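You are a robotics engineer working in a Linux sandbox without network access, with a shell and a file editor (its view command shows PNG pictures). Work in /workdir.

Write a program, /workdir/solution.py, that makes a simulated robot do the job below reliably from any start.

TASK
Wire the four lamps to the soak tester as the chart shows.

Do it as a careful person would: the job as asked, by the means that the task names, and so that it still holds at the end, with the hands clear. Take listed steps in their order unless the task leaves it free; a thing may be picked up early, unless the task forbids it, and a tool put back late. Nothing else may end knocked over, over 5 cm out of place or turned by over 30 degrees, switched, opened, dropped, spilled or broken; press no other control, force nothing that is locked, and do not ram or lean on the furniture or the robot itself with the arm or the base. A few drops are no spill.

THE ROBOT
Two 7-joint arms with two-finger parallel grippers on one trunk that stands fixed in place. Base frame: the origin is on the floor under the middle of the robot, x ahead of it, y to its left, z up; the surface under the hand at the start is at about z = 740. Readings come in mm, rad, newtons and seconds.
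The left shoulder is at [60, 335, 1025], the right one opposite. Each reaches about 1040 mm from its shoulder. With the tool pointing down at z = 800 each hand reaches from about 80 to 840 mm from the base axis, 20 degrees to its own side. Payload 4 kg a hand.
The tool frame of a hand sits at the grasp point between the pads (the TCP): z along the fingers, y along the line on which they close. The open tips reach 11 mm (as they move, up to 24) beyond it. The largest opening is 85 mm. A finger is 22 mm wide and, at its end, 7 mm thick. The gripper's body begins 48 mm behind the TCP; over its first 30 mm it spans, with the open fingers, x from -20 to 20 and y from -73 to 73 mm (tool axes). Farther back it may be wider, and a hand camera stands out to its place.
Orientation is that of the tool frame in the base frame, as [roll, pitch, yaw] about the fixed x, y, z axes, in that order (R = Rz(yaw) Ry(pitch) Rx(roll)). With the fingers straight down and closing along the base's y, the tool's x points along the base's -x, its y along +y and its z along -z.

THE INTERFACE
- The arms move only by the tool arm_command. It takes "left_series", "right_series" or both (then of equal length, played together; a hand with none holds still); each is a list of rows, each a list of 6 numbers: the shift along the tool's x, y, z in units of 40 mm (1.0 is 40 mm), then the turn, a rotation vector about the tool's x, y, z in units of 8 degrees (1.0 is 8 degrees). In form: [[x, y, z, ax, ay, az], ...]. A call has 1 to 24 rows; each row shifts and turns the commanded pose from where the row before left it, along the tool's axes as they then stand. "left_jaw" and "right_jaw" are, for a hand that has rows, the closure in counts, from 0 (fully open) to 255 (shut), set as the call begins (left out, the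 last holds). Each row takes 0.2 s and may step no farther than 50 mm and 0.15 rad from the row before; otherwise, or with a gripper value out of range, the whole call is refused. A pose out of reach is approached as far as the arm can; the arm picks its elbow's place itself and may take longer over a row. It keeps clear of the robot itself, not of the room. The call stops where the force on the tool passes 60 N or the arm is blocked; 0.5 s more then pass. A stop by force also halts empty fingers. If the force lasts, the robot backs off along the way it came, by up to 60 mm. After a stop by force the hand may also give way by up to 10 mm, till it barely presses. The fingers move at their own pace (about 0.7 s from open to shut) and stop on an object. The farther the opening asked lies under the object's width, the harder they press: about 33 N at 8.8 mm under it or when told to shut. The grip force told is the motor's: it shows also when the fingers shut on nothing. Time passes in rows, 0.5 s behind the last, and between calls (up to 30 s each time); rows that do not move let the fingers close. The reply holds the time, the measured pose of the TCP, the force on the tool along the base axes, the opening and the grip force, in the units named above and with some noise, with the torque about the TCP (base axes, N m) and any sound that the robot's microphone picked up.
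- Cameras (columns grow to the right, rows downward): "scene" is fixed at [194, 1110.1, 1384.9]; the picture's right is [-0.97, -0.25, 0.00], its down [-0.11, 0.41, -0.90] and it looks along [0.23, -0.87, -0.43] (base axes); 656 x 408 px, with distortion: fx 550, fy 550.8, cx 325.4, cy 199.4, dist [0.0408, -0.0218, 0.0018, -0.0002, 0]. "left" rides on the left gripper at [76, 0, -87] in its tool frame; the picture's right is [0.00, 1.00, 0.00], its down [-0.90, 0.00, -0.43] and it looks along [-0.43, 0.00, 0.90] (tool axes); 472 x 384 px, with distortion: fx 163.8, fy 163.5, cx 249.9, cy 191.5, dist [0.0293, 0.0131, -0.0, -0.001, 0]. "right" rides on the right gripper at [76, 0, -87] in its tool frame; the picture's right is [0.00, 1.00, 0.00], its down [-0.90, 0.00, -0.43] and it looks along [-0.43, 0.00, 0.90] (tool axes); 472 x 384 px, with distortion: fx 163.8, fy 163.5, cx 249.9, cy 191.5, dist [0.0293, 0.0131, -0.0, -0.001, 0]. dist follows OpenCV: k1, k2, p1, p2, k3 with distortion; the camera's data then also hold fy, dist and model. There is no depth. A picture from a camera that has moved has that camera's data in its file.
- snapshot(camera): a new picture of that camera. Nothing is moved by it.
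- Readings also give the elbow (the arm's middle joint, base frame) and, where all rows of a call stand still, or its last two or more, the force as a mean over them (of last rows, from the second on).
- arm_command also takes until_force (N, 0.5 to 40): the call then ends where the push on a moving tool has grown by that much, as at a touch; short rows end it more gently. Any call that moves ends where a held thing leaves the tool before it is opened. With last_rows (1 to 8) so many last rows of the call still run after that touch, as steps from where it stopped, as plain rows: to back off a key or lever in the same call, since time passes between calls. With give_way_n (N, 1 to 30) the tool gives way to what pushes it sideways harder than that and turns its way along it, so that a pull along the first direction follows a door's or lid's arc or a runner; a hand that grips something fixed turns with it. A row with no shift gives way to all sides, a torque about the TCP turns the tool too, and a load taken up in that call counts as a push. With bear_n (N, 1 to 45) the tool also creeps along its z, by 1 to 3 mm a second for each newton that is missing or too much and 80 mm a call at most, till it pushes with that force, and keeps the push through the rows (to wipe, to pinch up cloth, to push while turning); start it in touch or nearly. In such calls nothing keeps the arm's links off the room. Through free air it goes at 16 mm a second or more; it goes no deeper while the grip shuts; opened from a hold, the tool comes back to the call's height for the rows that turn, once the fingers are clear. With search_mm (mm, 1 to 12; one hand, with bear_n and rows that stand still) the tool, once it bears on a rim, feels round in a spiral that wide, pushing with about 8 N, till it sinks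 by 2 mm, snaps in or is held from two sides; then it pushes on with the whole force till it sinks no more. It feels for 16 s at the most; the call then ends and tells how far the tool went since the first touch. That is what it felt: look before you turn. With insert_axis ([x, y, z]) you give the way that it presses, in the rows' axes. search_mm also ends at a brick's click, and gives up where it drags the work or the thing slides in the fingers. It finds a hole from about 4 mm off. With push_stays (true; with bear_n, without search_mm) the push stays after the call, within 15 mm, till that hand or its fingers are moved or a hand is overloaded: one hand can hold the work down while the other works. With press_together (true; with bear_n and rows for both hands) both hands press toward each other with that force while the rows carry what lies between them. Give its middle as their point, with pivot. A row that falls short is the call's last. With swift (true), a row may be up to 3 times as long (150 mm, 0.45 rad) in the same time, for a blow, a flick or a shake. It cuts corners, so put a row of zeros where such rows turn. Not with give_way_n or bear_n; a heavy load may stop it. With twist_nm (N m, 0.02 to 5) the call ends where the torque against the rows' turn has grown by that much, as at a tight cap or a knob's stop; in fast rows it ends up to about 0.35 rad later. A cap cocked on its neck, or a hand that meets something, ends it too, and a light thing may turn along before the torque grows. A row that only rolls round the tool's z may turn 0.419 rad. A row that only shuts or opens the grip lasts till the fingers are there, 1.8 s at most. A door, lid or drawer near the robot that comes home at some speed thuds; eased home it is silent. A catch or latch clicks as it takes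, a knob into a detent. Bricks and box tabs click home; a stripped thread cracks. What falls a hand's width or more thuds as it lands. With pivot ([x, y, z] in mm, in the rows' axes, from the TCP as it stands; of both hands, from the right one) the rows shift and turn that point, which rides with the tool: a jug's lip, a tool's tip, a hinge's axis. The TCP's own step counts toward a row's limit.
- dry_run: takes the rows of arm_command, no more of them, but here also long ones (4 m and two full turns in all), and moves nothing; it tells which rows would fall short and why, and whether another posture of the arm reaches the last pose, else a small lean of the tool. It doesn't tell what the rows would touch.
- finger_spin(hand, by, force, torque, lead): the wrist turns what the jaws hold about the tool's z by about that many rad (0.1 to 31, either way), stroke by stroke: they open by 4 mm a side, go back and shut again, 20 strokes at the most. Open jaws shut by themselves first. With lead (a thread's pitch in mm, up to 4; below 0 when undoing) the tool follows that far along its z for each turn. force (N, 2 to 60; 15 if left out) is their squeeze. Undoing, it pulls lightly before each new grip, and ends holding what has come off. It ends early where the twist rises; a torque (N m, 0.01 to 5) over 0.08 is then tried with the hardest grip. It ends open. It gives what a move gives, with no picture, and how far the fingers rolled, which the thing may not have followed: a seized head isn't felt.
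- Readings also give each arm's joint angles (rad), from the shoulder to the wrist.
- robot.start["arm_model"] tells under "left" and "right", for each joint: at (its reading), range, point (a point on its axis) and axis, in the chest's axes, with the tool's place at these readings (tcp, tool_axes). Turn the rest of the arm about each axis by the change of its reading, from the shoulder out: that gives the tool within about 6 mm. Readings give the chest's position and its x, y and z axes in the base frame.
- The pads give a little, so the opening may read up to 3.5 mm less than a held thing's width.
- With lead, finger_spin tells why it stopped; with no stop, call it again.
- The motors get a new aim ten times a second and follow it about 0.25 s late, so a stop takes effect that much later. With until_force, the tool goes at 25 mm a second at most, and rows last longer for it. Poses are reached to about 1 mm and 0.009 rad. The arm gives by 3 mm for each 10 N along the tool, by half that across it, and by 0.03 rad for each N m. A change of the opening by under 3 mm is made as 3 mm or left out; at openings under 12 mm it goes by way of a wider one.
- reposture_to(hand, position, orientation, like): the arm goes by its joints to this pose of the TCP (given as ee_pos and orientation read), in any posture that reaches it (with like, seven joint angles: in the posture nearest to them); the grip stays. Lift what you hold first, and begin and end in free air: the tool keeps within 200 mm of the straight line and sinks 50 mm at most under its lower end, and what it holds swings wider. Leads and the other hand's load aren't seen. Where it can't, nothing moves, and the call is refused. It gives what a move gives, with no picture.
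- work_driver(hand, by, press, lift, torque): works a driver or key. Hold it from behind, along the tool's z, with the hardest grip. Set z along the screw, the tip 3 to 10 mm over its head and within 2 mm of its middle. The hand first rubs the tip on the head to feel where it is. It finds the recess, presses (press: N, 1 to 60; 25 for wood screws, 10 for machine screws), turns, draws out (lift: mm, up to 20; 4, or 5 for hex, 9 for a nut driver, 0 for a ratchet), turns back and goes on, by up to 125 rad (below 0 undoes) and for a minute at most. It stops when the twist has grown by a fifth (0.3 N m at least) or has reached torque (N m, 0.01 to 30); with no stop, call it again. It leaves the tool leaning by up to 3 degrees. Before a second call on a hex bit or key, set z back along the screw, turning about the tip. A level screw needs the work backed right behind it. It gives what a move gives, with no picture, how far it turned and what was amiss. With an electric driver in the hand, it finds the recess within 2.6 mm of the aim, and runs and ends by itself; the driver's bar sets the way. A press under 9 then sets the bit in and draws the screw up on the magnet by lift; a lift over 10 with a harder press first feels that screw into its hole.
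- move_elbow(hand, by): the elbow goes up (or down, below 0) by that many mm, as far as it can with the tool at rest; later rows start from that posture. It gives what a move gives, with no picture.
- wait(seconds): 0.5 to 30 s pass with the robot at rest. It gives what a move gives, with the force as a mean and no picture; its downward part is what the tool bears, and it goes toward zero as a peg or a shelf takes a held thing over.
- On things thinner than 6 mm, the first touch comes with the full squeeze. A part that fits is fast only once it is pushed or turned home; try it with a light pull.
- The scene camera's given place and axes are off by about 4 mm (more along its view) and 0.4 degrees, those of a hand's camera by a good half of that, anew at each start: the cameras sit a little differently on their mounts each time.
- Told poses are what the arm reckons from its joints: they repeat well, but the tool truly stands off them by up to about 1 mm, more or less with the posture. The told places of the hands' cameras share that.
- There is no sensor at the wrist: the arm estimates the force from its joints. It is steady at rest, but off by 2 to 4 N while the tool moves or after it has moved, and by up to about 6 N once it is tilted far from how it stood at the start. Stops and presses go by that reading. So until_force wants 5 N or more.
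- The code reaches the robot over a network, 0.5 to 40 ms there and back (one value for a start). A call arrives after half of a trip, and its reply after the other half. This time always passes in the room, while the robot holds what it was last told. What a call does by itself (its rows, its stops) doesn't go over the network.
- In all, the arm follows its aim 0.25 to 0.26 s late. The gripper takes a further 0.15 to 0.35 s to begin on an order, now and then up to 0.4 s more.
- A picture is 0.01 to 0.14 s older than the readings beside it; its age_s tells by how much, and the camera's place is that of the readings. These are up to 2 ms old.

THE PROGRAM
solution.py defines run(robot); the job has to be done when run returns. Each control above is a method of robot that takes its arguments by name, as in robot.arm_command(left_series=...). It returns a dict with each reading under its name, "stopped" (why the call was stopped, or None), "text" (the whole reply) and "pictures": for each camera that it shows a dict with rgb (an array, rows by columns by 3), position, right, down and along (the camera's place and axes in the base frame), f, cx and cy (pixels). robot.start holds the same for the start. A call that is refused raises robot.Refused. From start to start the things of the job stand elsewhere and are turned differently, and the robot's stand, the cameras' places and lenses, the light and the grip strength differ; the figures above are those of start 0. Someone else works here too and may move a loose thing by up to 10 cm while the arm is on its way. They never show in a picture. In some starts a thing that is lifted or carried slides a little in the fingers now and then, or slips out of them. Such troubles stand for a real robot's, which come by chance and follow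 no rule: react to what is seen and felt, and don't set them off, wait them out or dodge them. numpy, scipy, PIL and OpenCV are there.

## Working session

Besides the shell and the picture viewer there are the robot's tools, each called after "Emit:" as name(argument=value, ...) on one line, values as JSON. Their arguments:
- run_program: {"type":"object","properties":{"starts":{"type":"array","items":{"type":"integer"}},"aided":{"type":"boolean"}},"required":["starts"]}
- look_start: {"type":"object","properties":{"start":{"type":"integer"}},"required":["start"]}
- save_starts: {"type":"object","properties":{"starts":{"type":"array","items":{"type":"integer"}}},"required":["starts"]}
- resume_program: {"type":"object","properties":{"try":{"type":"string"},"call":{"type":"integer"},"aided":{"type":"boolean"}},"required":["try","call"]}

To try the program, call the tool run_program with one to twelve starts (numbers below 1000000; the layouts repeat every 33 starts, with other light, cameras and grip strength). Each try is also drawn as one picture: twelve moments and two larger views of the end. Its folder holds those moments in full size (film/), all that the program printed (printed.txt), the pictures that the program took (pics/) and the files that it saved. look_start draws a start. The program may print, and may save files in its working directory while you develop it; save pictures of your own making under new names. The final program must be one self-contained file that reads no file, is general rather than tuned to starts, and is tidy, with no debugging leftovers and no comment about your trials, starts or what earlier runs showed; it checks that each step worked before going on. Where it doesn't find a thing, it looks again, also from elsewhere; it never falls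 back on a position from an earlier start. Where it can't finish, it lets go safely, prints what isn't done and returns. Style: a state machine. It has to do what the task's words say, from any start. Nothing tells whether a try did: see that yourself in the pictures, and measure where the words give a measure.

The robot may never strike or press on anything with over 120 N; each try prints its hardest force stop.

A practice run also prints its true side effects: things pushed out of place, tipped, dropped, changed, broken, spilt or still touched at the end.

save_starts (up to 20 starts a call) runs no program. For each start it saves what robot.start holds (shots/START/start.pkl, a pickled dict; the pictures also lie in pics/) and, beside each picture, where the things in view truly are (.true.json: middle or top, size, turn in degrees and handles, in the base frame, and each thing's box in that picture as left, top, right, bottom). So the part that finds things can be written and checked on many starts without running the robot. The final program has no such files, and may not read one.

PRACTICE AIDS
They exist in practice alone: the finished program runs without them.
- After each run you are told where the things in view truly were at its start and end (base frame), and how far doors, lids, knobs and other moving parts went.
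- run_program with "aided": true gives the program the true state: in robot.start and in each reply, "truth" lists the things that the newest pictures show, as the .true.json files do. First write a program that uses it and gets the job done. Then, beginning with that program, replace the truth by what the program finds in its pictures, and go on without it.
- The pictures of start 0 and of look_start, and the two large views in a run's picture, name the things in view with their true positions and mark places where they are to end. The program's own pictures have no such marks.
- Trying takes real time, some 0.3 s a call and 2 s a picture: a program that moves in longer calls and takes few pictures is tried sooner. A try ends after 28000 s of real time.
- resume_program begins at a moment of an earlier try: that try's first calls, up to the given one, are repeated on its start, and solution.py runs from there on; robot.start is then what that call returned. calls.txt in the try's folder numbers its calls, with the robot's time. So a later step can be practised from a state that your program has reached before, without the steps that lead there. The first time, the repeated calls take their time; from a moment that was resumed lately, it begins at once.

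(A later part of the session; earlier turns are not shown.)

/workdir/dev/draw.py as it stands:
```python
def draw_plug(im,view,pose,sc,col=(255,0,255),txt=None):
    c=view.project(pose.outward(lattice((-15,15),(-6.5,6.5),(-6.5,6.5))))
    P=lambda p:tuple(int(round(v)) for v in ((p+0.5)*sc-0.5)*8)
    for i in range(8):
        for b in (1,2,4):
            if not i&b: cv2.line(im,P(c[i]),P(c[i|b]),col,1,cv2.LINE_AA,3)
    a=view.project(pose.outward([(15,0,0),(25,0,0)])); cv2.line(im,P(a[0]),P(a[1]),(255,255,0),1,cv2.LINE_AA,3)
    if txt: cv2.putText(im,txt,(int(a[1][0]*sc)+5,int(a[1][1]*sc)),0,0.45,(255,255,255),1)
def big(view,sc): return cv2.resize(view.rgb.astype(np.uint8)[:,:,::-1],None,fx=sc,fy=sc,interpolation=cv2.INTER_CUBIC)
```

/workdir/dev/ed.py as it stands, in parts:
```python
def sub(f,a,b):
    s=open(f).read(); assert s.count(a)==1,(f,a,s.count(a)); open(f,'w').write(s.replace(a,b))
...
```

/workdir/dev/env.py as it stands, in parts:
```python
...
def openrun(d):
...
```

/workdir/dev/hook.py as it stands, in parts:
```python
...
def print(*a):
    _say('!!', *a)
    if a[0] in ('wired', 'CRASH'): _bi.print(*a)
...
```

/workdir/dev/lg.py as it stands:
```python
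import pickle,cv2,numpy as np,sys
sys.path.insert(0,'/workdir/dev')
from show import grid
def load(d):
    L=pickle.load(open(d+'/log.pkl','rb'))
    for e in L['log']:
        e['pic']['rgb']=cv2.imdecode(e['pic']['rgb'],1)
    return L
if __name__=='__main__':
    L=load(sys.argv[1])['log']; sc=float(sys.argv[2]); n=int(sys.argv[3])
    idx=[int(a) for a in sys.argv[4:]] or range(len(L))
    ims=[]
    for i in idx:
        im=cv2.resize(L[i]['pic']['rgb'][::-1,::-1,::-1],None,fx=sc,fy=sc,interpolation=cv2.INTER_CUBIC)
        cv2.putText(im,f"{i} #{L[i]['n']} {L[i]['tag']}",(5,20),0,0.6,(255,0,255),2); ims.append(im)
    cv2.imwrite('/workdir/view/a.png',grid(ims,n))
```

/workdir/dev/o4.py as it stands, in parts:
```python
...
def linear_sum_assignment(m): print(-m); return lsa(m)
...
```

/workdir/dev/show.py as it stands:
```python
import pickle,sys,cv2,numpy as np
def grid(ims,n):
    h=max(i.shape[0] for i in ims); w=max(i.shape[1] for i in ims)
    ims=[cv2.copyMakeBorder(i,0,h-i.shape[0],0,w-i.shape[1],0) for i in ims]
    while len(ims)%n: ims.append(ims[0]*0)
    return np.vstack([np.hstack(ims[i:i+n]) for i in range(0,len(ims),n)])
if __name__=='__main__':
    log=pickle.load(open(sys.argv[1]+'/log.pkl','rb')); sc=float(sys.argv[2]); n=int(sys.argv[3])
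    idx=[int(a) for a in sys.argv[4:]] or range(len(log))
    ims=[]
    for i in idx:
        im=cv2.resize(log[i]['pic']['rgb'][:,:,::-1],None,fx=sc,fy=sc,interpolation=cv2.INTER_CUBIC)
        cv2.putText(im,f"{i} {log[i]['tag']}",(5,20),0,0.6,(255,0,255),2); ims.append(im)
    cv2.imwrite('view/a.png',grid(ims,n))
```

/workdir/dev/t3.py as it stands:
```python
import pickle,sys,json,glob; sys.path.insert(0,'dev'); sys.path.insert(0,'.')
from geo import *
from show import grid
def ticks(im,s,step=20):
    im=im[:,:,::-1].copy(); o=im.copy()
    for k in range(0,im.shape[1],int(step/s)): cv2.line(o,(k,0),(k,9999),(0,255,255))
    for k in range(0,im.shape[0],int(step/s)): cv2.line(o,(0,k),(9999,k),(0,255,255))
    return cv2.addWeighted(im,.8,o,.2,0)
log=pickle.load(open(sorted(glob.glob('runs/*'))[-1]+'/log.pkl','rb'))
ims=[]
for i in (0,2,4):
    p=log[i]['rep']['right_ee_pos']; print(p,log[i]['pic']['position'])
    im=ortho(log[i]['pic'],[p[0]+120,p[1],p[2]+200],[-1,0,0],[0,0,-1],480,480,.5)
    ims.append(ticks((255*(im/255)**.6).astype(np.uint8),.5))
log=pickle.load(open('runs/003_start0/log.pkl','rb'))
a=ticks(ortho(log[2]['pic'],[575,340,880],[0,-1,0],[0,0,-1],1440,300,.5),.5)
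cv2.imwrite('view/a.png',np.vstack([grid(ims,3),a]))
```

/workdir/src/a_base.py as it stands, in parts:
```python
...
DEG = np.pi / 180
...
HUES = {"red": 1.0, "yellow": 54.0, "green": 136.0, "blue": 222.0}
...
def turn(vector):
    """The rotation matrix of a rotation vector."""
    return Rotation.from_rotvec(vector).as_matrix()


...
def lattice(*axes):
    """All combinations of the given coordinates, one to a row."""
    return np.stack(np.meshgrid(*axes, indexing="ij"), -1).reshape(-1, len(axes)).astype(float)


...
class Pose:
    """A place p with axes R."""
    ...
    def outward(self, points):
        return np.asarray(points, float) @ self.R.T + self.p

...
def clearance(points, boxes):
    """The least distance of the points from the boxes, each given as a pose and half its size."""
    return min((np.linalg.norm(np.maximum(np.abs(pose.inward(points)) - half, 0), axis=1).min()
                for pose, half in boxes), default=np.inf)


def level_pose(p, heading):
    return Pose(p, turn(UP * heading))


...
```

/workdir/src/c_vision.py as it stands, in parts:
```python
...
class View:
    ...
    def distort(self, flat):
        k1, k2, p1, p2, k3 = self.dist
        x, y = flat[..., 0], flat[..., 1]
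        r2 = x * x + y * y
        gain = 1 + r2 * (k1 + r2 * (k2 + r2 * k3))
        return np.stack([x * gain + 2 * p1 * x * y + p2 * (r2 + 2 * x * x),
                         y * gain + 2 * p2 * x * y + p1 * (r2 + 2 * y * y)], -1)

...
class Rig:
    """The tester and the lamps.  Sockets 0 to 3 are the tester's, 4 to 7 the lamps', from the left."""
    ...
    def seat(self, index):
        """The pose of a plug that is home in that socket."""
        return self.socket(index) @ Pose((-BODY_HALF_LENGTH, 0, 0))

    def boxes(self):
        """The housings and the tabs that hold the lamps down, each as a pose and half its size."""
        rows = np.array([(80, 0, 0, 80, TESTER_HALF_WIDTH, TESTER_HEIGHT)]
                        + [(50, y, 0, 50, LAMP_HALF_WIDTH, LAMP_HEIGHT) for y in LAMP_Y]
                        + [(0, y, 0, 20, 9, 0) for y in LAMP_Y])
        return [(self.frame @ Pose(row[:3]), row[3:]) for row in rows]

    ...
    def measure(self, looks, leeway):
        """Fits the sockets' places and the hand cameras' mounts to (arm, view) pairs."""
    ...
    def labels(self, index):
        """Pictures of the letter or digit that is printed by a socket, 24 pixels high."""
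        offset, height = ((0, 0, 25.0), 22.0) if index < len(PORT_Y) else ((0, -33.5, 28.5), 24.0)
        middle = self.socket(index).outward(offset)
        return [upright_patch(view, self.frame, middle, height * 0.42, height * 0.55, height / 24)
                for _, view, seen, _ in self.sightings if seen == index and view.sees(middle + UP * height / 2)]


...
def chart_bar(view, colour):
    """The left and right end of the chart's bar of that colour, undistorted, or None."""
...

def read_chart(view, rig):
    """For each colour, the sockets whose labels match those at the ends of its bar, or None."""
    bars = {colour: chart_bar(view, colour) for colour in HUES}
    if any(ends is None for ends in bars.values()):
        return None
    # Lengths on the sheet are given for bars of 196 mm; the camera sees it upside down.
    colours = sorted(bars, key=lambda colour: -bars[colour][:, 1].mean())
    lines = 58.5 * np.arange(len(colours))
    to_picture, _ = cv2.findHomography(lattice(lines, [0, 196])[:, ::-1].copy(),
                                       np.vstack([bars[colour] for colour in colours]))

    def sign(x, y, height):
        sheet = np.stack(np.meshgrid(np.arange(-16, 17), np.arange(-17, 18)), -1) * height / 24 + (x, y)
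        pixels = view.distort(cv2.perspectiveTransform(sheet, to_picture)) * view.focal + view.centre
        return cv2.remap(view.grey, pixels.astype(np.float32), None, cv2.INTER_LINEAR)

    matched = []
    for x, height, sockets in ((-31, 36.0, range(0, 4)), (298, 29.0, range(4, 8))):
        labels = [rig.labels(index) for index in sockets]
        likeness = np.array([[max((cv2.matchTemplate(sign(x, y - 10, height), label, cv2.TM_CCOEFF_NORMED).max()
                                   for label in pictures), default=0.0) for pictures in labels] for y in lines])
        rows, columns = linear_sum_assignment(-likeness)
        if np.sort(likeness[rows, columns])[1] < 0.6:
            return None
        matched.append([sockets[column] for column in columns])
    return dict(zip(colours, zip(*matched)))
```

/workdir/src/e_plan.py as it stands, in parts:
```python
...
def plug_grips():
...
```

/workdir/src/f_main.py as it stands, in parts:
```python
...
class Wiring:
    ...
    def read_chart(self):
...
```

```bash
cd /workdir && sed -n 418,470p src/f_main.py; cat src/d_plugs.py; cat dev/hook.py; cat dev/ed.py; cat /tmp/t3.py
```

```text
    def press_home(self):
        """Pushes a plug in once more: a lead that was dragged across its own may have drawn it out a little."""
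        due = [(arm, socket) for arm in (self.arm, self.bench.other(self.arm))
               for socket in self.rig.sockets_on(arm.side)
               if socket in self.tugged and self.pressed.count(socket) < self.MOST_PRESSES]
        if not due:
            return State.FINISH
        arm, socket = due[0]
        self.pressed.append(socket)
        if not self.retake(socket, arm):
            return State.SURVEY
        arm.press(self.before_socket(-25), 20)
        return State.LET_GO

    def recover(self):
        bench, errand = self.bench, self.errand
        if bench is None:
            return State.FINISH
        if errand is not None:
            if self.held is not None and errand.socket is not None and self.arm.gap > 2:
                self.errand = bench.shift(errand, bench.better_places(errand.plug)) or errand
                if self.errand.socket is None:
                    return State.LAY_DOWN
            bench.tried.append(errand)
            self.release()
            self.errand = None
        return State.SURVEY if bench.wanted else State.MEASURE_RIG

    def finish(self):
        if self.bench is None or not self.bench.wanted:
            print("Not done: no lead is wired.")
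            return State.DONE
        with suppress(Hindered, self.robot.Refused):
            if self.errand is not None:
                self.release()
            self.go_home()
        for socket, colour in sorted(self.bench.wanted.items()):
            if self.bench.wired.get(socket, np.inf) > HOME_LEEWAY:
                print(f"Not done: the {colour} lead is not home in {self.rig.name(socket)}.")
        return State.DONE


def run(robot):
    Wiring(robot).run()
# ---------------------------------------------------------------- the plugs

# Body, sleeve, cable end and pin: the middle along x, half the length, half the width, the edges' radius.
PLUG_PARTS = ((0, BODY_HALF_LENGTH, BODY_HALF_WIDTH, 1.7), (-20, 5, 3.1, 0), (-29, 4, 1.9, 0), (20, 5, 2.3, 0))

# How far a plug may differ from a guess at it: along and about its own x, y and z.
LYING_FLAT = (8, 8, 0, 0, 0, 0.5)
LYING_ANYHOW = (8, 8, 8, 0.2, 0.4, 0.5)
UP_OR_DOWN = (0, 1, 5, 0, 0, 0)
LENGTHWISE = (5, 1, 0, 0, 0, 0)
GOOD_FIT = 0.17


@dataclass(eq=False)
class Plug:
    colour: str
    pose: Pose
    misfit: float

    @property
    def box(self):
        return self.pose, np.array([BODY_HALF_LENGTH + PIN_LENGTH, BODY_HALF_WIDTH, BODY_HALF_WIDTH])

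    def is_near(self, other, distance):
        return self.colour == other.colour and np.linalg.norm(self.pose.p - other.pose.p) < distance


def outline_gaps(pose, camera, rays):
    """How far each ray passes outside each of a plug's parts."""
    rays = rays @ pose.R
    slant, gaps = np.abs(rays), []
    for middle, length, width, rounding in PLUG_PARTS:
        moment = np.abs(np.cross(pose.inward(camera) - (middle, 0, 0), rays))
        reach = (slant[:, [1, 2, 0]] * (width - rounding, length, width)
                 + slant[:, [2, 0, 1]] * (width - rounding, width, length))
        gaps.append(((moment - reach) / np.sqrt(1.000001 - rays ** 2) - (rounding, 0, 0)).max(1))
    return gaps


def window_round(view, pose):
    """The part of a picture in which a plug at that pose appears."""
    corners = view.project(pose.outward(lattice((-32, 26), (-14, 14), (-14, 14))))
    (left, top), (right, bottom) = np.maximum([corners.min(0), corners.max(0) + 1], 0).astype(int)
    return np.s_[top:min(bottom, view.last_row), left:right]


def set_aside(view, colour, pose):
    """Takes a plug that is in its socket out of its colour's map, lest it pass for a loose one."""
    window = window_round(view, pose)
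    tint = view.tints[colour][window]
    gaps = np.minimum.reduce(outline_gaps(pose, view.pose.p, view.rays[window].reshape(-1, 3)))
    own = tint * (gaps < 3.5).reshape(tint.shape)
    view.tints.setdefault("seated", np.zeros_like(view.tints[colour]))[window] += own
    tint -= own


def cable_cover(view, plug, points):
    """The share of the points, given in the plug's frame, at which a lead shows that is not the plug itself."""
    places = plug.pose.outward(points)
    distances = np.linalg.norm(places - view.pose.p, axis=1)
    gaps = np.minimum.reduce(outline_gaps(plug.pose, view.pose.p, (places - view.pose.p) / distances[:, None])[:3])
    itself = (gaps < 1.5 * distances / view.focal[0]) | ((points[:, 0] < -25) & (np.abs(points[:, 1]) < 8))
    return np.mean(sum(view.sample(tint, places) * ~(itself & (colour == plug.colour))
                       for colour, tint in view.tints.items()))


class Outline:
    """The pixels of one view round a plug that is supposed at a pose."""

    def __init__(self, view, colour, pose):
        self.camera = view.pose.p
        self.grain = view.pose.inward(pose.p)[2] / view.focal[0]
        window = window_round(view, pose)
        rays = view.rays[window].reshape(-1, 3)
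        others = sum(tint[window] for name, tint in view.tints.items() if name != colour).ravel()
        body, sleeve, _, pin = outline_gaps(pose, self.camera, rays)
        near = (np.minimum(np.minimum(body, sleeve), pin + 3) < 4 + self.grain) & (others < 0.1)
        self.rays, self.seen = rays[near], view.tints[colour][window].ravel()[near]

    def errors(self, pose, swell=0.0):
        body, sleeve, cable, pin = (gap / self.grain for gap in outline_gaps(pose, self.camera, self.rays))
        inside = swell - np.minimum(body, np.minimum(sleeve, cable))
        if pose.inward(self.camera)[0] > BODY_HALF_LENGTH:
            inside = np.minimum(inside, swell + pin)
        return 0.5 + 0.5 * np.tanh(1.3 * inside) - self.seen


def fit_plug(views, colour, guess, freedom):
    """The plug that suits the views best; `freedom` is how far it may shift and turn in the guess's axes."""
    spread = np.r_[freedom, 0.3]
    for _ in range(2):
        outlines = [Outline(view, colour, guess) for view in views]
        area = sum(outline.seen.sum() for outline in outlines)
        if area < 20:
            return Plug(colour, guess, np.inf)

        def errors(unknowns):
            values = unknowns * spread
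            pose = guess @ Pose(values[:3], turn(values[3:6]))
            return pose, np.concatenate([outline.errors(pose, values[6]) for outline in outlines])

        best = least_squares(lambda unknowns: np.r_[errors(unknowns)[1] / 0.4, unknowns], np.zeros(7),
                             ftol=1e-3, max_nfev=15).x
        guess, left_over = errors(best)
    return Plug(colour, guess, (np.sum(left_over ** 2) + 0.16 * best[6] ** 2) / area)


def locate_plug(views, rig, plug, rises=(0,)):
    """The plug as several views show it: a cable may hold it off the bench, or aslant."""
    sight = views[0].pose.p - plug.pose.p
    seen = min((fit_plug(views, plug.colour, plug.pose.shifted(sight * rise / sight[2]), LYING_ANYHOW)
                for rise in rises), key=lambda fitted: fitted.misfit)
    if seen.misfit > 2 * GOOD_FIT:
        return plug
    pose, lying = seen.pose, rig.bench + BODY_HALF_WIDTH
    # The fingers square up a plug that is rolled a little; one that stands on an edge is met half way.
    roll = np.sign(pose.roll) * 22 * DEG * (abs(pose.roll) > 22 * DEG)
    if pose.p[2] < lying + 2.5 and abs(pose.pitch) < 5 * DEG and not roll:
        return replace(seen, pose=level_pose(pose.p, pose.heading).at_height(lying))
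    return replace(seen, pose=Pose(pose.p, Rotation.from_euler("xyz", (roll, pose.pitch, pose.heading)).as_matrix()))


def find_plugs(view, rig, colour):
    """The plugs of that colour that lie on the bench, the clearest first."""
    spots = rig.floor(BODY_HALF_WIDTH)
    bulk = cv2.GaussianBlur(view.colour_at(colour, spots), (0, 0), 3.2)
    peaks = (bulk > 0.5) & (bulk == cv2.dilate(bulk, np.ones((9, 9), np.uint8)))
    plugs = []
    for spot in spots[peaks][np.argsort(-bulk[peaks])[:6]]:
        trials = [level_pose(spot, heading) for heading in np.arange(0, 180, 12) * DEG]
        along = max(trials, key=lambda pose: view.sample(
            view.tints[colour], pose.outward(lattice(range(-21, 22, 3), (-3, 0, 3), [0]))).sum())
        plugs.append(min((fit_plug([view], colour, level_pose(spot, along.heading + flip), LYING_FLAT)
                          for flip in (0, np.pi)), key=lambda plug: plug.misfit))
    distinct = []
    for plug in sorted(plugs, key=lambda plug: plug.misfit):
        if rig.frame.inward(plug.pose.p)[0] < -2 and not any(plug.is_near(other, 10) for other in distinct):
            distinct.append(plug)
    return distinct


def find_stretches(view, rig, colour):
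    """Places where that colour's cable lies straight, each as a pose along it and the clutter beside it."""
    tint, leads = view.tints[colour], sum(view.tints.values())
    spots = rig.floor(CABLE_RADIUS)[10:]
    spots = spots[view.colour_at(colour, spots) > 0.7]
    headings = np.arange(0, 180, 6) * DEG
    lines = lattice(range(-16, 17, 4), [0], [0]) @ turn(np.outer(-headings, UP))
    beside = lattice(range(-16, 17, 2), np.r_[-26:-5:2, 6:27:2], [0])
    stretches = []
    for spot in spots[::len(spots) // 120 + 1]:
        straightness = view.sample(tint, spot + lines).mean(1)
        pose = level_pose(spot, headings[np.argmax(straightness)])
        if straightness.max() > 0.7:
            stretches.append((pose, view.sample(leads, pose.outward(beside)).mean()))
    return stretches




# ---- development wrapper
import pickle as _pk, time as _tm, traceback as _tb, builtins as _bi
_OUT = []
def _say(*a): _OUT.append(' '.join(str(x) for x in a))
def print(*a):
    _say('!!', *a)
    if a[0] in ('wired', 'CRASH'): _bi.print(*a)
def _f(v, n=1): return '[' + ' '.join(f'{x:.{n}f}' for x in v) + ']'
def _ps(p): return _f(p.p) + _f(Rotation.from_matrix(p.R).as_euler('xyz', degrees=True))
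class _Spy:
    def __init__(s, robot):
        s._r = robot; s.start = robot.start; s.Refused = robot.Refused; s.log = []; s.last = robot.start; s.n = 0; s.tag = ''; s.truth = None
    def __getattr__(s, name):
        fn = getattr(s._r, name)
        def call(**kw):
            s.n += 1
            try: rep = fn(**kw)
            except s.Refused as e:
                _say(f'  #{s.n} {name} REFUSED {e}'); raise
            if name == 'snapshot':
                cam = kw['camera']; pic = dict(rep['pictures'][cam])
                pic['rgb'] = cv2.imencode('.png', pic['rgb'])[1]
                s.truth = rep.get('truth')
                s.log.append(dict(tag=s.tag, n=s.n, cam=cam, pic=pic, truth=rep.get('truth'), fits=[], rep={k: v for k, v in s.last.items() if k not in ('pictures', 'truth', 'text')}))
                _say(f'  #{s.n} pic {len(s.log)-1} {cam}')
            elif name != 'dry_run':
                s.last = rep
                h = kw.get('hand') or ('left' if 'left_series' in kw else 'right')
                std = ('clock', '_ee_pos', '_orientation', '_contact_force', '_moment', '_finger_gap', '_finger_force', '_joint angles', '_elbow', 'chest', 'joints allow', 'mean force', 'stops so far')
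                extra = [l[:110 if 'reach' not in l else 330] + (_f(rep[h + '_joint angles'], 2) if 'reach' in l else '') for l in rep['text'].split('\n') if not any(k in l.split(':')[0] for k in std)]
                o = ' '.join(f'{k[-5:]}={v}' for k, v in kw.items() if 'series' not in k and k not in ('position', 'orientation', 'like', 'hand'))
                p = W.rig.frame.inward(rep[h + '_ee_pos']) if W.rig else rep[h + '_ee_pos']
                _say(f"  #{s.n} t{rep['clock']:.0f} {h[0]} {name if name!='arm_command' else len(kw[h+'_series'])} {o} p{_f(p)} F{_f(rep[h+'_contact_force'],0)} g{rep[h+'_finger_gap']} {' | '.join(extra)}")
            return rep
        return call
def _wrap_state(name):
    fn = getattr(Wiring, name)
    def g(self):
        e = self.errand
        SPY.tag = name + (f' {e.plug.colour} {e.socket}' if e else '')
        _say(name.upper(), *(self.bench.freed[-1:] + [f'p{len(SPY.log)}'] if name.endswith('_out') else []), *((e.plug.colour, e.socket, e.arm.name, 'grip', self.bench.grips.index(e.grip), 'k', _ps(self.rig.frame.inverse() @ e.plug.pose), '->', _ps(self.rig.frame.inverse() @ e.goal) if e.socket is None else '') if e and name in ('inspect', 'grasp') else ()))
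        if self.rig: SPY.extra['rig'] = (self.rig.frame.p, self.rig.frame.R, self.rig.places, {a.name: (a.mount.p, a.mount.R) for a in self.arms})
        if name == 'find_rig': _say(' joints', *[_f(a.joints) for a in self.arms])
        if name == 'read_chart': _say(' rig', _ps(self.rig.frame), self.rig.times_seen())
        return fn(self)
    setattr(Wiring, name, g)
for _s in State:
    if _s is not State.DONE: _wrap_state(_s.name.lower())
_fit, _find = fit_plug, find_plugs
def _truth(colour, pose):
    T = [o for o in SPY.truth or [] if o['name'] == colour + ' plug']
    if not T: return ''
    o = min(T, key=lambda o: np.linalg.norm(pose.p - o['centre']))
    return f"truth {_f(pose.inward(o['centre']))} tilt {o['tilt']}"
def fit_plug(views, colour, guess, freedom):
    r = _fit(views, colour, guess, freedom)
    if freedom is not LYING_FLAT and freedom is not LYING_ANYHOW:
        _say(f'   fit {colour} {r.misfit:.3f} d{_ps(guess.inverse() @ r.pose)}', _truth(colour, guess))
        SPY.log[-1]['fits'].append((colour, guess.p, guess.R, r.pose.p, r.pose.R, r.misfit))
    return r
_locate = locate_plug
def locate_plug(views, rig, plug, *a):
    r = _locate(views, rig, plug, *a); raw = _fit(views, plug.colour, r.pose, LYING_ANYHOW)
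    _say(f'   locate {len(views)} {plug.colour} {r.misfit:.3f} z{r.pose.p[2]-rig.bench:.1f} p{r.pose.pitch/DEG:.0f} raw{_ps(rig.frame.inverse() @ raw.pose)}', _truth(plug.colour, r.pose))
    SPY.log[-1]['fits'].append((plug.colour, plug.pose.p, plug.pose.R, r.pose.p, r.pose.R, r.misfit))
    return r
def find_plugs(view, rig, colour):
    r = _find(view, rig, colour)
    _say(f'   found {colour}', ' | '.join(f'{p.misfit:.2f}{_f(rig.frame.inward(p.pose.p),0)}h{p.pose.heading/DEG:.0f}' for p in r[:3]))
    for p in r[:3]: SPY.log[-1]['fits'].append((colour, p.pose.p, p.pose.R, p.pose.p, p.pose.R, p.misfit))
    return r
def run(robot):
    global SPY, W
    SPY = _Spy(robot); SPY.extra = {}
    if not robot.start.get('pictures'): SPY.start = dict(robot.start, pictures={c: robot.snapshot(camera=c)['pictures'][c] for c in ('scene', 'left', 'right')})
    try:
        W = Wiring(SPY); W.run()
        SPY.tag = 'end'; SPY.snapshot(camera=W.arm.name)
        print('wired', len(W.bench.wired), 'rounds', W.rounds, 't', SPY.last['clock'])
    except Exception: _say(_tb.format_exc()); print('CRASH')
    finally:
        _pk.dump(dict(log=SPY.log, extra=SPY.extra), open('log.pkl', 'wb')); open('log.txt', 'w').write('\n'.join(_OUT) + '\n')
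def sub(f,a,b):
    s=open(f).read(); assert s.count(a)==1,(f,a,s.count(a)); open(f,'w').write(s.replace(a,b))
def between(f,a,b,new):
    s=open(f).read(); i=s.index(a); j=s.index(b,i) if b else len(s); open(f,'w').write(s[:i]+new+s[j:])
A,B,C,D,E,F=['/workdir/src/'+n+'.py' for n in 'a_base b_motion c_vision d_plugs e_plan f_main'.split()]
exec(open('/workdir/dev/env.py').read())
src=open('src/c_vision.py').read(); i=src.index('def read_chart')
LK=[]
exec(src[i:].replace('        rows, columns = linear','        LK.append(likeness)\n        rows, columns = linear'))
seen=set(); out=[]
for d in sorted(glob.glob('runs/0[23]*')):
    s=d.split('start')[1]
    if s in seen or d[5:8] in('022','023','024','025'): continue
    seen.add(s)
    L,rig,view,arms=openrun(d)
    rig.measure([(arms[e['cam']],view(i,False)) for i,e in enumerate(L) if e['tag']=='measure_rig'],10)
    ch=[i for i,e in enumerate(L) if e['tag']=='read_chart']; LK.clear(); read_chart(view(ch[0]),rig)
    mg=[]
    for k in LK:
        t=sorted(k[range(4),list(p)].sum() for p in itertools.permutations(range(4))); r,c=linear_sum_assignment(-k); mg+=[t[-1]-t[-2],np.sort(k[r,c])[1]]
    out.append([int(s),len(ch),rig.times_seen().min(),rig.times_seen().sum()]+mg)
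o=np.array(out); print(len(o),o.min(0),np.median(o,0),o.max(0),sep='\n')
```

```bash
cd /workdir && cat src/e_plan.py; cat dev/s2.py; ls runs | tail -30
```

```text
# ---------------------------------------------------------------- planning

@dataclass(eq=False)
class Grip:
    """A way to hold a plug."""

    tool: Pose        # in the plug's frame
    opening: float
    gaps: tuple       # the least and the greatest gap that show a good hold
    plugs_in: bool    # whether the plug can be pushed home like this, or only laid elsewhere
    cost: float

    @cached_property
    def hand(self):
        """Points on the open hand, in the plug's frame."""
        half = self.opening / 2
        # Sections along the tool's z: the half width in x, and from where to where they span in y.
        sections = np.array([(TIP_REACH, 11, half, half + 7), (18, 11, half, half + 14), (-2, 13, half, half + 24),
                             (-23, 15, half, half + 33), (-48, 19, 0, half / 2 + 53), (-78, 20, 0, 71),
                             (-96, 35, 0, 38), (-150, 40, 0, 40)])
        between = np.linspace(sections[:-1], sections[1:], 5).reshape(-1, 4)
        points = [lattice(np.linspace(-x, x, 5), np.outer((-1, 1), np.linspace(inner, outer, 5)).ravel(), [z])
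                  for z, x, inner, outer in between]
        return self.tool.outward(np.vstack(points + [lattice(np.linspace(-55, 100, 12), (-20, 0, 20), (-80, -110))]))

    @property
    def along(self):
        """How far ahead of the plug's middle the finger tips are."""
        return self.tool.outward((0, 0, TIP_REACH))[0]

    def clutter(self, view, plug):
        """A cost for the cables that lie across the grip, between the fingers and under them."""
        def covered(inner, outer, height):
            across = np.linspace(inner, outer, 4)
            points = self.tool.outward(lattice(range(-12, 13, 2), np.r_[-across, across], [TIP_REACH - 2]))
            return cable_cover(view, plug, np.c_[points[:, :2], np.full(len(points), height)])

        half = self.opening / 2
        passes_over = self.hand[:, 2].min() + BODY_HALF_WIDTH > 3
        return (40 * covered(0, half - 6, BODY_HALF_WIDTH)
                + (8 if passes_over else 25) * (covered(half - 5, half, -2) + covered(half, half + 9, -3)))

    def trouble(self, view, plug):
        return self.cost + self.clutter(view, plug)


def astride(along, lean, rise):
    """The tool in a plug's frame: its tips `along` ahead of the middle and `rise` over the underside."""
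    height = rise - BODY_HALF_WIDTH + TIP_REACH * np.cos(lean) + FINGER_HALF_WIDTH * abs(np.sin(lean))
    return tool_pose((along - TIP_REACH * np.sin(lean), 0, height), 0, lean)


def both_ways(grips):
    """The grips, and the same with the hand turned half round."""
    half_turn = Pose(R=turn(UP * np.pi))
    return grips + [replace(grip, tool=grip.tool @ half_turn, cost=grip.cost + 2) for grip in grips]


def plug_grips():
    grips = [Grip(astride(along, lean * DEG, rise), 23, (11, 15), along < 0, cost)
             for along, lean, rise, cost in ((-3, 12, 1.5, 0.0), (-3, 22, 1.5, 0.5), (-3, 32, 1.2, 1.0),
                                             (-3, 7, 4.5, 1.5), (-10, 12, 1.5, 1.5),
                                             (9, 10, 1.5, 1.0), (3, -20, 1.5, 1.0))]
    for heading in (-90 * DEG, 90 * DEG):
        # By the two ends of the body: the finger tips pass just over the pin and the sleeve.
        tool = tool_pose((0, 0, 0), heading, 30 * DEG) @ Pose((0, 0, -TIP_REACH - 3.8))
        grips.append(Grip(tool, 42, (27, 40), False, 3.0))
    return both_ways(grips)


@dataclass(eq=False)
class Errand:
    """One plug's way into a socket or, without a socket, to a better place on the bench."""

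    plug: Plug
    arm: Arm
    grip: Grip
    goal: Pose
    socket: int = None
    cost: float = 0.0

    @property
    def grasp(self):
        return self.plug.pose @ self.grip.tool

    @property
    def arrival(self):
        return self.goal @ self.grip.tool

    @property
    def twist(self):
        return abs(self.arm.winding(self.arrival) - self.arm.winding(self.grasp))


class Bench:
    """What is known of the work, and the choice of what to do next."""

    def __init__(self, rig, arms):
        self.rig, self.arms = rig, arms
        self.grips = plug_grips()
        self.plain_grips = both_ways(self.grips[:1])
        self.cable_grips = both_ways([Grip(astride(-CABLE_HOLD, 0, -0.5), 23, (1.5, 6), False, 0.0)])
        self.home_joints = {}
        self.wanted = {}       # socket: colour, from the chart
        self.wired = {}        # socket: how far its plug was last seen to stand out
        self.loose = []
        self.overviews = []    # the newest views of the whole bench, the first from over its middle
        self.tried = []        # the errands that did not fill a socket
        self.freed = []        # the colour of each lead whose plug had to be freed, once for each time

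    def stance(self, arm, x, y, z, heading, lean):
        """A pose in the rig frame, given for the left arm and mirrored for the right; angles in degrees."""
        return self.rig.frame @ tool_pose((x, arm.side * y, z), arm.side * heading * DEG, lean * DEG)

    def home(self, arm):
        return self.stance(arm, -185, 70, 270, 0, 14)

    def rest(self, arm):
        beside = self.stance(arm, -200, 510, 260, 50, 0)
        return Pose((400, *beside.p[1:]), beside.R)

    def lifted(self, pose, height=SAFE_HEIGHT):
        return pose.at_height(max(pose.p[2], self.rig.bench + height))

    def other(self, arm):
        return self.arms[arm is self.arms[0]]

    def open_sockets(self, colour):
        """The sockets that a lead has yet to go into, its port first."""
        return [socket for socket in sorted(self.wanted.keys() - self.wired) if self.wanted[socket] == colour]

    def anchors(self, colour):
        """The sockets that a lead is in."""
        return [socket for socket in self.wired if self.wanted[socket] == colour]

    def note(self, plugs):
        """Takes newly seen plugs into the list of the loose ones."""
        self.loose = plugs + [old for old in self.loose if not any(old.is_near(new, 35) for new in plugs)]

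    def grips_tried(self, plug):
        return [errand.grip for errand in self.tried if errand.plug.is_near(plug, 30)]

    def seated(self, socket):
        return Plug(self.wanted[socket], self.rig.seat(socket) @ Pose((-self.wired[socket], 0, 0)), 0.0)

    def passable(self, arm, joints, path):
        """Whether the arm can follow the path and get home, over the bench and clear of the resting arm."""
        foreseen = arm.foresee(joints, path + [self.home(arm)])
        if foreseen is None:
            return False
        resting = self.rest(self.other(arm)).outward(lattice([20], [0], range(-310, 1, 60)))
        return (np.abs(self.rig.frame.inward(foreseen[1])[:, 1]).max() < BENCH_HALF_WIDTH - 70
                and np.linalg.norm(foreseen[1][:, None] - resting, axis=2).min() > 150)

    def has_room(self, errand):
        """Whether the hand fits between the boxes and the other plugs at both ends of the errand."""
        plugs = [plug for plug in [*self.loose, *map(self.seated, self.wired)] if not plug.is_near(errand.plug, 11)]
        hand = np.vstack([pose.outward(errand.grip.hand) for pose in (errand.plug.pose, errand.goal)])
        return (hand[:, 2].min() > self.rig.bench - 3 and clearance(hand, self.rig.boxes()) > 3
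                and clearance(hand, [plug.box for plug in plugs]) > 1.5)

    def feasible(self, errand):
        return self.has_room(errand) and self.passable(errand.arm, self.home_joints[errand.arm], [
            self.lifted(errand.grasp), errand.grasp, self.lifted(errand.grasp),
            self.lifted(errand.arrival), errand.arrival])

    def deliveries(self, plug, grips):
        """The ways of putting that plug straight into its lead's next socket."""
        socket = self.open_sockets(plug.colour)[0]
        return [Errand(plug, arm, grip, self.rig.seat(socket), socket)
                for arm, grip in itertools.product(self.arms, grips) if grip.plugs_in]

    def better_places(self, plug):
        """Free places for the plug, the best first: out of the wired leads' way, and within reach."""
        frame, view = self.rig.frame, self.overviews[0]
        here = frame.inverse() @ plug.pose
        anchor = here.outward((-130, 0, 0))
        others = [frame.inward(other.pose.p) for other in self.loose if other is not plug]
        tethers = self.rig.places[self.anchors(plug.colour)]
        leads = sum(tint * (0.3 if colour == plug.colour else 1.0) for colour, tint in view.tints.items())
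        patch = lattice(range(-45, 41, 4), range(-32, 33, 4), [0])
        places = []
        for spot in lattice(range(-255, -104, 30), range(-270, 271, 30), [BODY_HALF_WIDTH]):
            way, pull = np.linalg.norm(spot - here.p), spot - anchor
            if way < 45 or np.linalg.norm(pull) < 110 or any(np.linalg.norm(spot - end) > LEAD_SPAN for end in tethers):
                continue
            swing = wrap(np.arctan2(pull[1], pull[0]) - here.heading)
            place = frame @ level_pose(spot, here.heading + swing / 2)
            trail = np.linspace(anchor, spot, 20)
            crowding = sum(3 * ramp(np.linalg.norm(spot - other), 75, 40)
                           + ramp(np.linalg.norm(trail - other, axis=1).min(), 50, 20) for other in others)
            places.append((way / 250 + abs(spot[1]) / 300 + abs(swing) / 3 + abs(spot[0] + 195) / 100
                           + crowding + 30 * view.sample(leads, place.outward(patch)).mean(), place))
        best = [place for _, place in sorted(places, key=lambda entry: entry[0])[:40]]
        reachable = (place for place in best if any(
            errand.twist < np.pi and self.feasible(errand)
            for errand in self.deliveries(replace(plug, pose=place), self.plain_grips)))
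        return list(itertools.islice(reachable, 10)) or best[:10]

    def precedence(self, errand):
        """Sets the order of the leads.

        Wired leads come to lie over the loose plugs, most of all before the tester.  So the nearest
        go first, and every lead gets one end in before any gets the second.
        """
        x, y, _ = self.rig.frame.inward(errand.plug.pose.p)
        return len(self.anchors(errand.plug.colour)), np.hypot(x, y / 4) / 12 + errand.cost

    def options(self, plug, view):
        """The errands for that plug that are less trouble than lifting its lead and laying it out anew."""
        x, y, _ = self.rig.frame.inward(plug.pose.p)
        ends_in = [len(self.anchors(colour)) for colour in HUES]
        limit = (5 if self.anchors(plug.colour) else 8) + 2 * ends_in.count(2) + 3 * self.freed.count(plug.colour)
        would_be_buried = self.anchors(plug.colour) and 0 in ends_in and x > -110 and abs(y) < 140
        tried = self.grips_tried(plug)
        doubt = 3 * len(tried) + 100 * max(plug.misfit - GOOD_FIT / 2, 0) + (6 if would_be_buried else 0)
        trouble = {grip: doubt + grip.trouble(view, plug) + tried.count(grip) for grip in self.grips}
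        options = [replace(errand, cost=trouble[errand.grip] + 3.5 * (errand.twist > 190 * DEG))
                   for errand in self.deliveries(plug, self.grips)]
        options += [Errand(plug, arm, grip, plug.pose, cost=trouble[grip] + 3)
                    for arm, grip in itertools.product(self.arms, self.grips)]
        return [replace(errand, cost=errand.cost - x / 25) for errand in options if errand.cost < limit]

    def shift(self, errand, places):
        """The errand changed so as to end at the first of the places that will do, or None."""
        shifts = (replace(errand, goal=place, socket=None) for place in places)
        return next((shift for shift in shifts if shift.twist < np.pi and self.feasible(shift)), None)

    def first_possible(self, errands):
        """The first of the errands that can be done, with a place to go to if it has no socket; or None."""
        places = lru_cache()(self.better_places)
        possible = (self.shift(errand, places(errand.plug)) if errand.socket is None else errand
                    for errand in errands if self.feasible(errand))
        return next(filter(None, possible), None)

    def choose(self, plugs, view, arm):
        """The most promising errand for one of the plugs, by that arm if it is all the same; or None."""
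        options = [option for plug in plugs for option in self.options(plug, view)]
        return self.first_possible(sorted(options, key=lambda errand: errand.cost + 0.3 * (errand.arm is not arm)))

    def retaking(self, socket, view, arm):
        """The best way for that arm to take the plug in that socket, or None."""
        plug = self.seated(socket)
        errands = [Errand(plug, arm, grip, self.rig.seat(socket), socket) for grip in self.grips
                   if grip.plugs_in and grip.tool.R[1, 1] > 0]
        tried = self.grips_tried(plug)
        errands.sort(key=lambda errand: errand.grip.trouble(view, plug) + 3 * tried.count(errand.grip))
        return self.first_possible(errands)

    def cable_hold(self, colour, views):
        """The best way to lay a plug of that colour elsewhere by the cable close behind it, or None."""
        ends = [plug for view in self.overviews for plug in find_plugs(view, self.rig, colour)[:1]]
        self.note(ends[:1])
        candidates = []
        for view, flip in itertools.product(views, (0, np.pi)):
            for stretch, clutter in find_stretches(view, self.rig, colour):
                pose = stretch @ Pose(R=turn(UP * flip)) @ Pose((CABLE_HOLD, 0, BODY_HALF_WIDTH - CABLE_RADIUS))
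                stand_in = Plug(colour, pose, 0.0)
                astray = min((np.linalg.norm(pose.p - end.pose.p) for end in ends), default=0.0)
                tried = sum(grip in self.cable_grips for grip in self.grips_tried(stand_in))
                candidates.append((30 * clutter + astray / 40 + tried, stand_in))
        candidates.sort(key=lambda candidate: candidate[0])
        return self.first_possible(Errand(stand_in, arm, grip, stand_in.pose) for _, stand_in in candidates[:8]
                                   for grip, arm in itertools.product(self.cable_grips, self.arms))

    def would_fling(self, colour):
        """Whether that lead touches one that is in no socket, which a hoist might throw off the bench."""
        floor = self.rig.floor(CABLE_RADIUS)
        reaches = [(view, cv2.dilate(view.colour_at(colour, floor), np.ones((9, 9)))) for view in self.overviews]
        return any((reach * view.colour_at(other, floor)).max() > 0.7
                   for view, reach in reaches for other in HUES if other != colour and not self.anchors(other))

    def hoist(self, colour, arm, end):
        """The tool's way up till a lead hangs free, and down to `end` while the lead is laid out sideways; or None."""
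        frame, view = self.rig.frame, self.overviews[0]
        end = frame.inward(end) * (1, 1, 0)
        leads = sum(tint for name, tint in view.tints.items() if name != colour)
        others = [frame.inward(plug.pose.p) for plug in self.loose if plug.colour != colour]
        patch = lattice(range(-60, 61, 4), range(-60, 61, 4), [0])

        def crowding(spot):
            trail = np.linspace(np.minimum(end, (-150, np.inf, 0)), spot, 20)
            return (abs(spot[0] + 200) / 100 - min(abs(spot[1]), 300) / 100 + 2 * (arm.side * spot[1] < 0)
                    + 50 * view.sample(leads, frame.outward(spot + patch)).mean()
                    + sum(ramp(np.linalg.norm(trail - other, axis=1).min(), 50, 20) for other in others))

        spots = [np.array([x, end[1] + side * np.sqrt(span ** 2 - (x - end[0]) ** 2), 0])
                 for x, span, side in itertools.product(range(-240, -119, 40), (380, 310), (1, -1))]
        stages = (0.4, 450), (1, 680), (1, 540), (0.5, 440), (0.15, 280), (0, SAFE_HEIGHT)
        for spot in sorted((spot for spot in spots if abs(spot[1]) < 440), key=crowding):
            path = [frame @ tool_pose(end + share * (spot - end), 0, (height - 80) / 6.5 * DEG).at_height(height)
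                    for share, height in stages]
            if self.passable(arm, self.home_joints[arm], path):
                return path
        return None


# terse summary: plain successes are shortened
import sys,re,subprocess
out=subprocess.run(['python','dev/sm.py']+sys.argv[1:],capture_output=True,text=True).stdout
for l in out.split('\n'):
    if l.startswith('=='): print('\n'+l[8:]+':',end=' '); continue
    m=re.fullmatch(r'(\w>\w) (\w+) \S+ #\S+( :snap)?( !! wired.*)?',l)
    if m: print(m[1]+(m[4] or ''),end=' '); continue
    m=re.fullmatch(r'DRAW_OUT (\w)\w+ p\d+ DRA:pop :snap',l)
    if m: print('^'+m[1],end=' '); continue
    if l: print('{'+l.replace('is not where it was seen','moved').replace('there is no way to take','noway').replace(' :snap',' ok')+'}',end=' ')
print()
026_start47
026_start48
026_start50
026_start51
026_start53
026_start55
026_start57
026_start61
026_start62
026_start64
027_start33
027_start35
027_start36
027_start37
027_start39
027_start40
027_start43
027_start44
027_start50
027_start51
027_start54
027_start65
030_start106
030_start109
030_start110
030_start124
030_start126
030_start128
030_start129
030_start40
```

```bash
cd /workdir && cp -r src /tmp/src_030 && cat dev/env.py && cat > /tmp/t4.py <<'EOF'
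exec(open('/workdir/dev/env.py').read())
import pickle
seen=set(); data=[]
for d in sorted(glob.glob('runs/0[23]*')):
    s=d.split('start')[1]
    if s in seen or d[5:8] in('022','023','024','025'): continue
    seen.add(s)
    L,rig,view,arms=openrun(d)
    rig.measure([(arms[e['cam']],view(i,False)) for i,e in enumerate(L) if e['tag']=='measure_rig'],10)
    ch=[i for i,e in enumerate(L) if e['tag']=='read_chart']; v=view(ch[0])
    chart=read_chart(v,rig)
    bars = {colour: chart_bar(v, colour) for colour in HUES}
    colours = sorted(bars, key=lambda colour: -bars[colour][:, 1].mean())
    lines = 58.5 * np.arange(len(colours))
    to_picture, _ = cv2.findHomography(lattice(lines, [0, 196])[:, ::-1].copy(), np.vstack([bars[colour] for colour in colours]))
    def sign(x, y, height):
        sheet = np.stack(np.meshgrid(np.arange(-30, 31), np.arange(-20, 21)), -1) * height / 24 + (x, y)
        pixels = v.distort(cv2.perspectiveTransform(sheet, to_picture)) * v.focal + v.centre
        return cv2.remap(v.grey, pixels.astype(np.float32), None, cv2.INTER_LINEAR)
    e=dict(s=int(s),chart=[chart[c] for c in colours],signs=[[sign(x,y-10,h) for y in lines] for x,h in((-31,36.),(298,29.))],labels=[rig.labels(i) for i in range(8)])
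    data.append(e)
pickle.dump(data,open('/tmp/chart.pkl','wb'))
print(len(data)); print([(e['s'],[a for a,b in e['chart']]) for e in data if [a for a,b in e['chart']]!=[0,1,2,3]])
EOF
time python /tmp/t4.py
```

```text
import sys,glob,time,pickle
sys.path.insert(0,'/workdir/dev'); sys.path.insert(0,'/workdir')
for f in sorted(glob.glob('/workdir/src/*.py')): exec(compile(open(f).read(),f,'exec'))
import lg
from show import grid
np.set_printoptions(precision=2,suppress=True,linewidth=170)
class FakeArm:
    def __init__(s,n): s.name=n; s.mount=Pose()
exec(open('/workdir/dev/draw.py').read())
def openrun(d):
    L=lg.load(d); p,R,places,m=L['extra']['rig']; rig=Rig(Pose(p,R)); rig.places=places
    arms={n:FakeArm(n) for n in m}
    for n in m: arms[n].mount=Pose(*m[n])
    bench=rig.frame.outward(lattice(np.arange(-320,-10,12),np.arange(-500,501,12),[0]))
    def view(i,col=True):
        e=L['log'][i]; v=View(e['pic'],arms[e['cam']].mount)
        w=View([x for x in L['log'] if x['cam']==e['cam']][0]['pic'],Pose()); w.balance(bench); v.white=w.white
        v.balance(bench)
        if col: v.sort_colours(rig.frame)
        return v
    return L['log'],rig,view,arms
37
[]
real	0m54.785s
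user	0m54.343s
sys	0m0.580s
```

```bash
cd /workdir && cat > /tmp/t5.py <<'EOF'
import pickle,itertools,cv2,numpy as np
from scipy.optimize import linear_sum_assignment
np.set_printoptions(precision=2,suppress=True,linewidth=170)
D=pickle.load(open('/tmp/chart.pkl','rb'))
def dog(a,s1,s2,up=3):
    a=cv2.resize(a,None,fx=up,fy=up,interpolation=cv2.INTER_CUBIC)
    return (cv2.GaussianBlur(a,(0,0),s1*up) if s1 else a)-(cv2.GaussianBlur(a,(0,0),s2*up) if s2 else 0)
for name,f in (('raw',lambda a:a),('up',lambda a:dog(a,0,0)),('d.8,1.5',lambda a:dog(a,.8,1.5)),('d.6,2',lambda a:dog(a,.6,2)),('d.7,3',lambda a:dog(a,.7,3)),('d1,2',lambda a:dog(a,1,2))):
  for w in (16,22):
    out=[];bad=0;offs=[[],[]]
    for e in D:
        row=[]
        for g in (0,1):
            M=[[max((cv2.minMaxLoc(cv2.matchTemplate(f(s[3:-3,30-w:31+w]),f(l),cv2.TM_CCOEFF_NORMED))[1::2] for l in e['labels'][4*g+j])) for j in range(4)] for s in e['signs'][g]]
            k=np.array([[m[0] for m in r] for r in M])
            t=sorted(k[range(4),list(p)].sum() for p in itertools.permutations(range(4))); r,c=linear_sum_assignment(-k)
            bad+=list(c+4*g)!=[x[g] for x in e['chart']]
            row+=[t[-1]-t[-2],np.sort(k[r,c])[1],k[r,c].min()]
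            offs[g]+=[M[a][b][1] for a,b in zip(r,c)]
        out.append(row)
    o=np.array(out); print(name,w,bad,o.min(0),np.median(o,0),[(np.min(x,0),np.max(x,0)) for x in offs] if name=='raw' else '')
EOF
time python /tmp/t5.py
```

```text
raw 16 0 [0.02 0.94 0.92 0.12 0.85 0.49] [0.04 0.95 0.94 0.35 0.97 0.97] [(array([2, 2]), array([8, 4])), (array([4, 2]), array([12,  5]))]
raw 22 0 [0.02 0.94 0.92 0.28 0.94 0.91] [0.04 0.95 0.94 0.35 0.97 0.97] [(array([8, 2]), array([14,  4])), (array([10,  2]), array([22,  5]))]
up 16 0 [0.03 0.94 0.94 0.11 0.85 0.49] [0.04 0.96 0.95 0.36 0.98 0.98] 
up 22 0 [0.03 0.94 0.94 0.28 0.94 0.92] [0.04 0.96 0.95 0.36 0.98 0.98] 
d.8,1.5 16 0 [0.08 0.91 0.9  0.04 0.68 0.14] [0.1  0.94 0.92 0.59 0.94 0.93] 
d.8,1.5 22 0 [0.08 0.91 0.9  0.46 0.9  0.86] [0.1  0.94 0.92 0.59 0.94 0.93] 
d.6,2 16 0 [0.08 0.91 0.9  0.06 0.71 0.12] [0.09 0.94 0.93 0.58 0.95 0.94] 
d.6,2 22 0 [0.08 0.91 0.9  0.47 0.9  0.88] [0.09 0.94 0.93 0.58 0.95 0.94] 
d.7,3 16 0 [0.06 0.91 0.9  0.02 0.76 0.19] [0.08 0.94 0.93 0.55 0.96 0.95] 
d.7,3 22 0 [0.07 0.91 0.9  0.48 0.92 0.91] [0.08 0.94 0.93 0.55 0.96 0.95] 
d1,2 16 0 [0.07 0.91 0.9  0.01 0.73 0.1 ] [0.09 0.94 0.93 0.56 0.96 0.95] 
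d1,2 22 0 [0.07 0.91 0.9  0.47 0.91 0.9 ] [0.09 0.94 0.93 0.56 0.96 0.95] 
real	0m31.834s
user	0m31.941s
sys	0m0.060s
```

```bash
cd /workdir && cat > /tmp/e.py <<'EOF'
exec(open('dev/ed.py').read())
sub(C,'''def read_chart(view, rig):''','''def strokes(patch):
    """A grey patch enlarged, with nothing left of it but its fine lines."""
    patch = cv2.resize(patch, None, fx=3, fy=3, interpolation=cv2.INTER_CUBIC)
    return cv2.GaussianBlur(patch, (0, 0), 2.2) - cv2.GaussianBlur(patch, (0, 0), 5.0)


def read_chart(view, rig):''')
sub(C,'np.meshgrid(np.arange(-16, 17), np.arange(-17, 18))','np.meshgrid(np.arange(-22, 23), np.arange(-19, 20))')
sub(C,'return cv2.remap(view.grey, pixels.astype(np.float32), None, cv2.INTER_LINEAR)','return strokes(cv2.remap(view.grey, pixels.astype(np.float32), None, cv2.INTER_LINEAR))')
sub(C,'(298, 29.0, range(4, 8))','(303, 29.0, range(4, 8))')
sub(C,'labels = [rig.labels(index) for index in sockets]','labels = [[strokes(label) for label in rig.labels(index)] for index in sockets]')
EOF
python /tmp/e.py && time python /tmp/t3.py; cat /tmp/t2.py
```

```text
37
[ 7.    1.    2.   27.    0.08  0.91  0.46  0.9 ]
[47.    1.    2.   28.    0.1   0.94  0.59  0.95]
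[129.     1.     2.    30.     0.13   0.96   0.67   0.96]
exec(open('/workdir/dev/env.py').read())
import os
src=open('src/c_vision.py').read(); i=src.index('def locate_rig'); j=src.index('def upright_patch')
exec(src[i:j].replace('return level_pose((best[0], best[1], BENCH_HEIGHT), best[2]) if found.max() > 8 else None','return best,found.max()'))
R=[]
for s in sorted(map(int,os.listdir('shots'))):
    S=pickle.load(open(f'shots/{s}/start.pkl','rb')); vs=[View(p) for p in S['pictures'].values()]
    for v in vs: v.balance(lattice(range(400, 540, 10), range(-300, 301, 20), [BENCH_HEIGHT]))
    b,sc=locate_rig(vs); R.append((s,(b[0]-2)%50-25,(b[1]-5)%50-25,b[2]/DEG,sc,*vs[1].white))
R=np.array(R); o=np.argsort(R[:,1]); print(R[o[:8],:5],R[o[-3:],:5],np.median(R,0),sep="\n")
real	0m45.095s
user	0m44.823s
sys	0m0.436s
```

```bash
cd /workdir && cat > /tmp/t6.py <<'EOF'
exec(open('/workdir/dev/env.py').read())
rig=Rig(level_pose((677,0,740),0))
for i,g in enumerate(plug_grips()):
    if g.plugs_in:
        print(i,[[round(clearance((rig.seat(s)@Pose((0,0,r),turn((0,d*DEG,0)))).outward(g.hand),rig.boxes()),1) for r,d in((0,0),(1.5,7))] for s in (0,1,4)])
EOF
python /tmp/t6.py; grep -h -B1 -A14 "^INSERT" runs/0[23]*/log.txt | awk '/^INSERT/{n=0} /fit/{n++; if(n==2) c2++; if(n==3)c3++; if(n==1)c1++} END{print c1,c2,c3}'; grep -c "did not go into" runs/02[67]*/log.txt runs/030*/log.txt | grep -v ":0"
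```

```text
0 [[np.float64(7.2), np.float64(6.1)], [np.float64(7.2), np.float64(6.1)], [np.float64(7.2), np.float64(7.4)]]
1 [[np.float64(7.8), np.float64(7.5)], [np.float64(7.8), np.float64(7.5)], [np.float64(7.8), np.float64(7.5)]]
2 [[np.float64(8.7), np.float64(7.9)], [np.float64(8.7), np.float64(7.9)], [np.float64(8.7), np.float64(7.9)]]
3 [[np.float64(7.1), np.float64(1.1)], [np.float64(7.1), np.float64(1.1)], [np.float64(7.1), np.float64(3.1)]]
4 [[np.float64(14.2), np.float64(13.1)], [np.float64(14.2), np.float64(13.1)], [np.float64(14.2), np.float64(14.3)]]
9 [[np.float64(7.2), np.float64(6.1)], [np.float64(7.2), np.float64(6.1)], [np.float64(7.2), np.float64(7.4)]]
10 [[np.float64(7.8), np.float64(7.5)], [np.float64(7.8), np.float64(7.5)], [np.float64(7.8), np.float64(7.5)]]
11 [[np.float64(8.7), np.float64(7.9)], [np.float64(8.7), np.float64(7.9)], [np.float64(8.7), np.float64(7.9)]]
12 [[np.float64(7.1), np.float64(1.1)], [np.float64(7.1), np.float64(1.1)], [np.float64(7.1), np.float64(3.1)]]
13 [[np.float64(14.2), np.float64(13.1)], [np.float64(14.2), np.float64(13.1)], [np.float64(14.2), np.float64(14.3)]]
422 421 10
runs/027_start37/log.txt:2
runs/027_start51/log.txt:1
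runs/030_start124/log.txt:2
```

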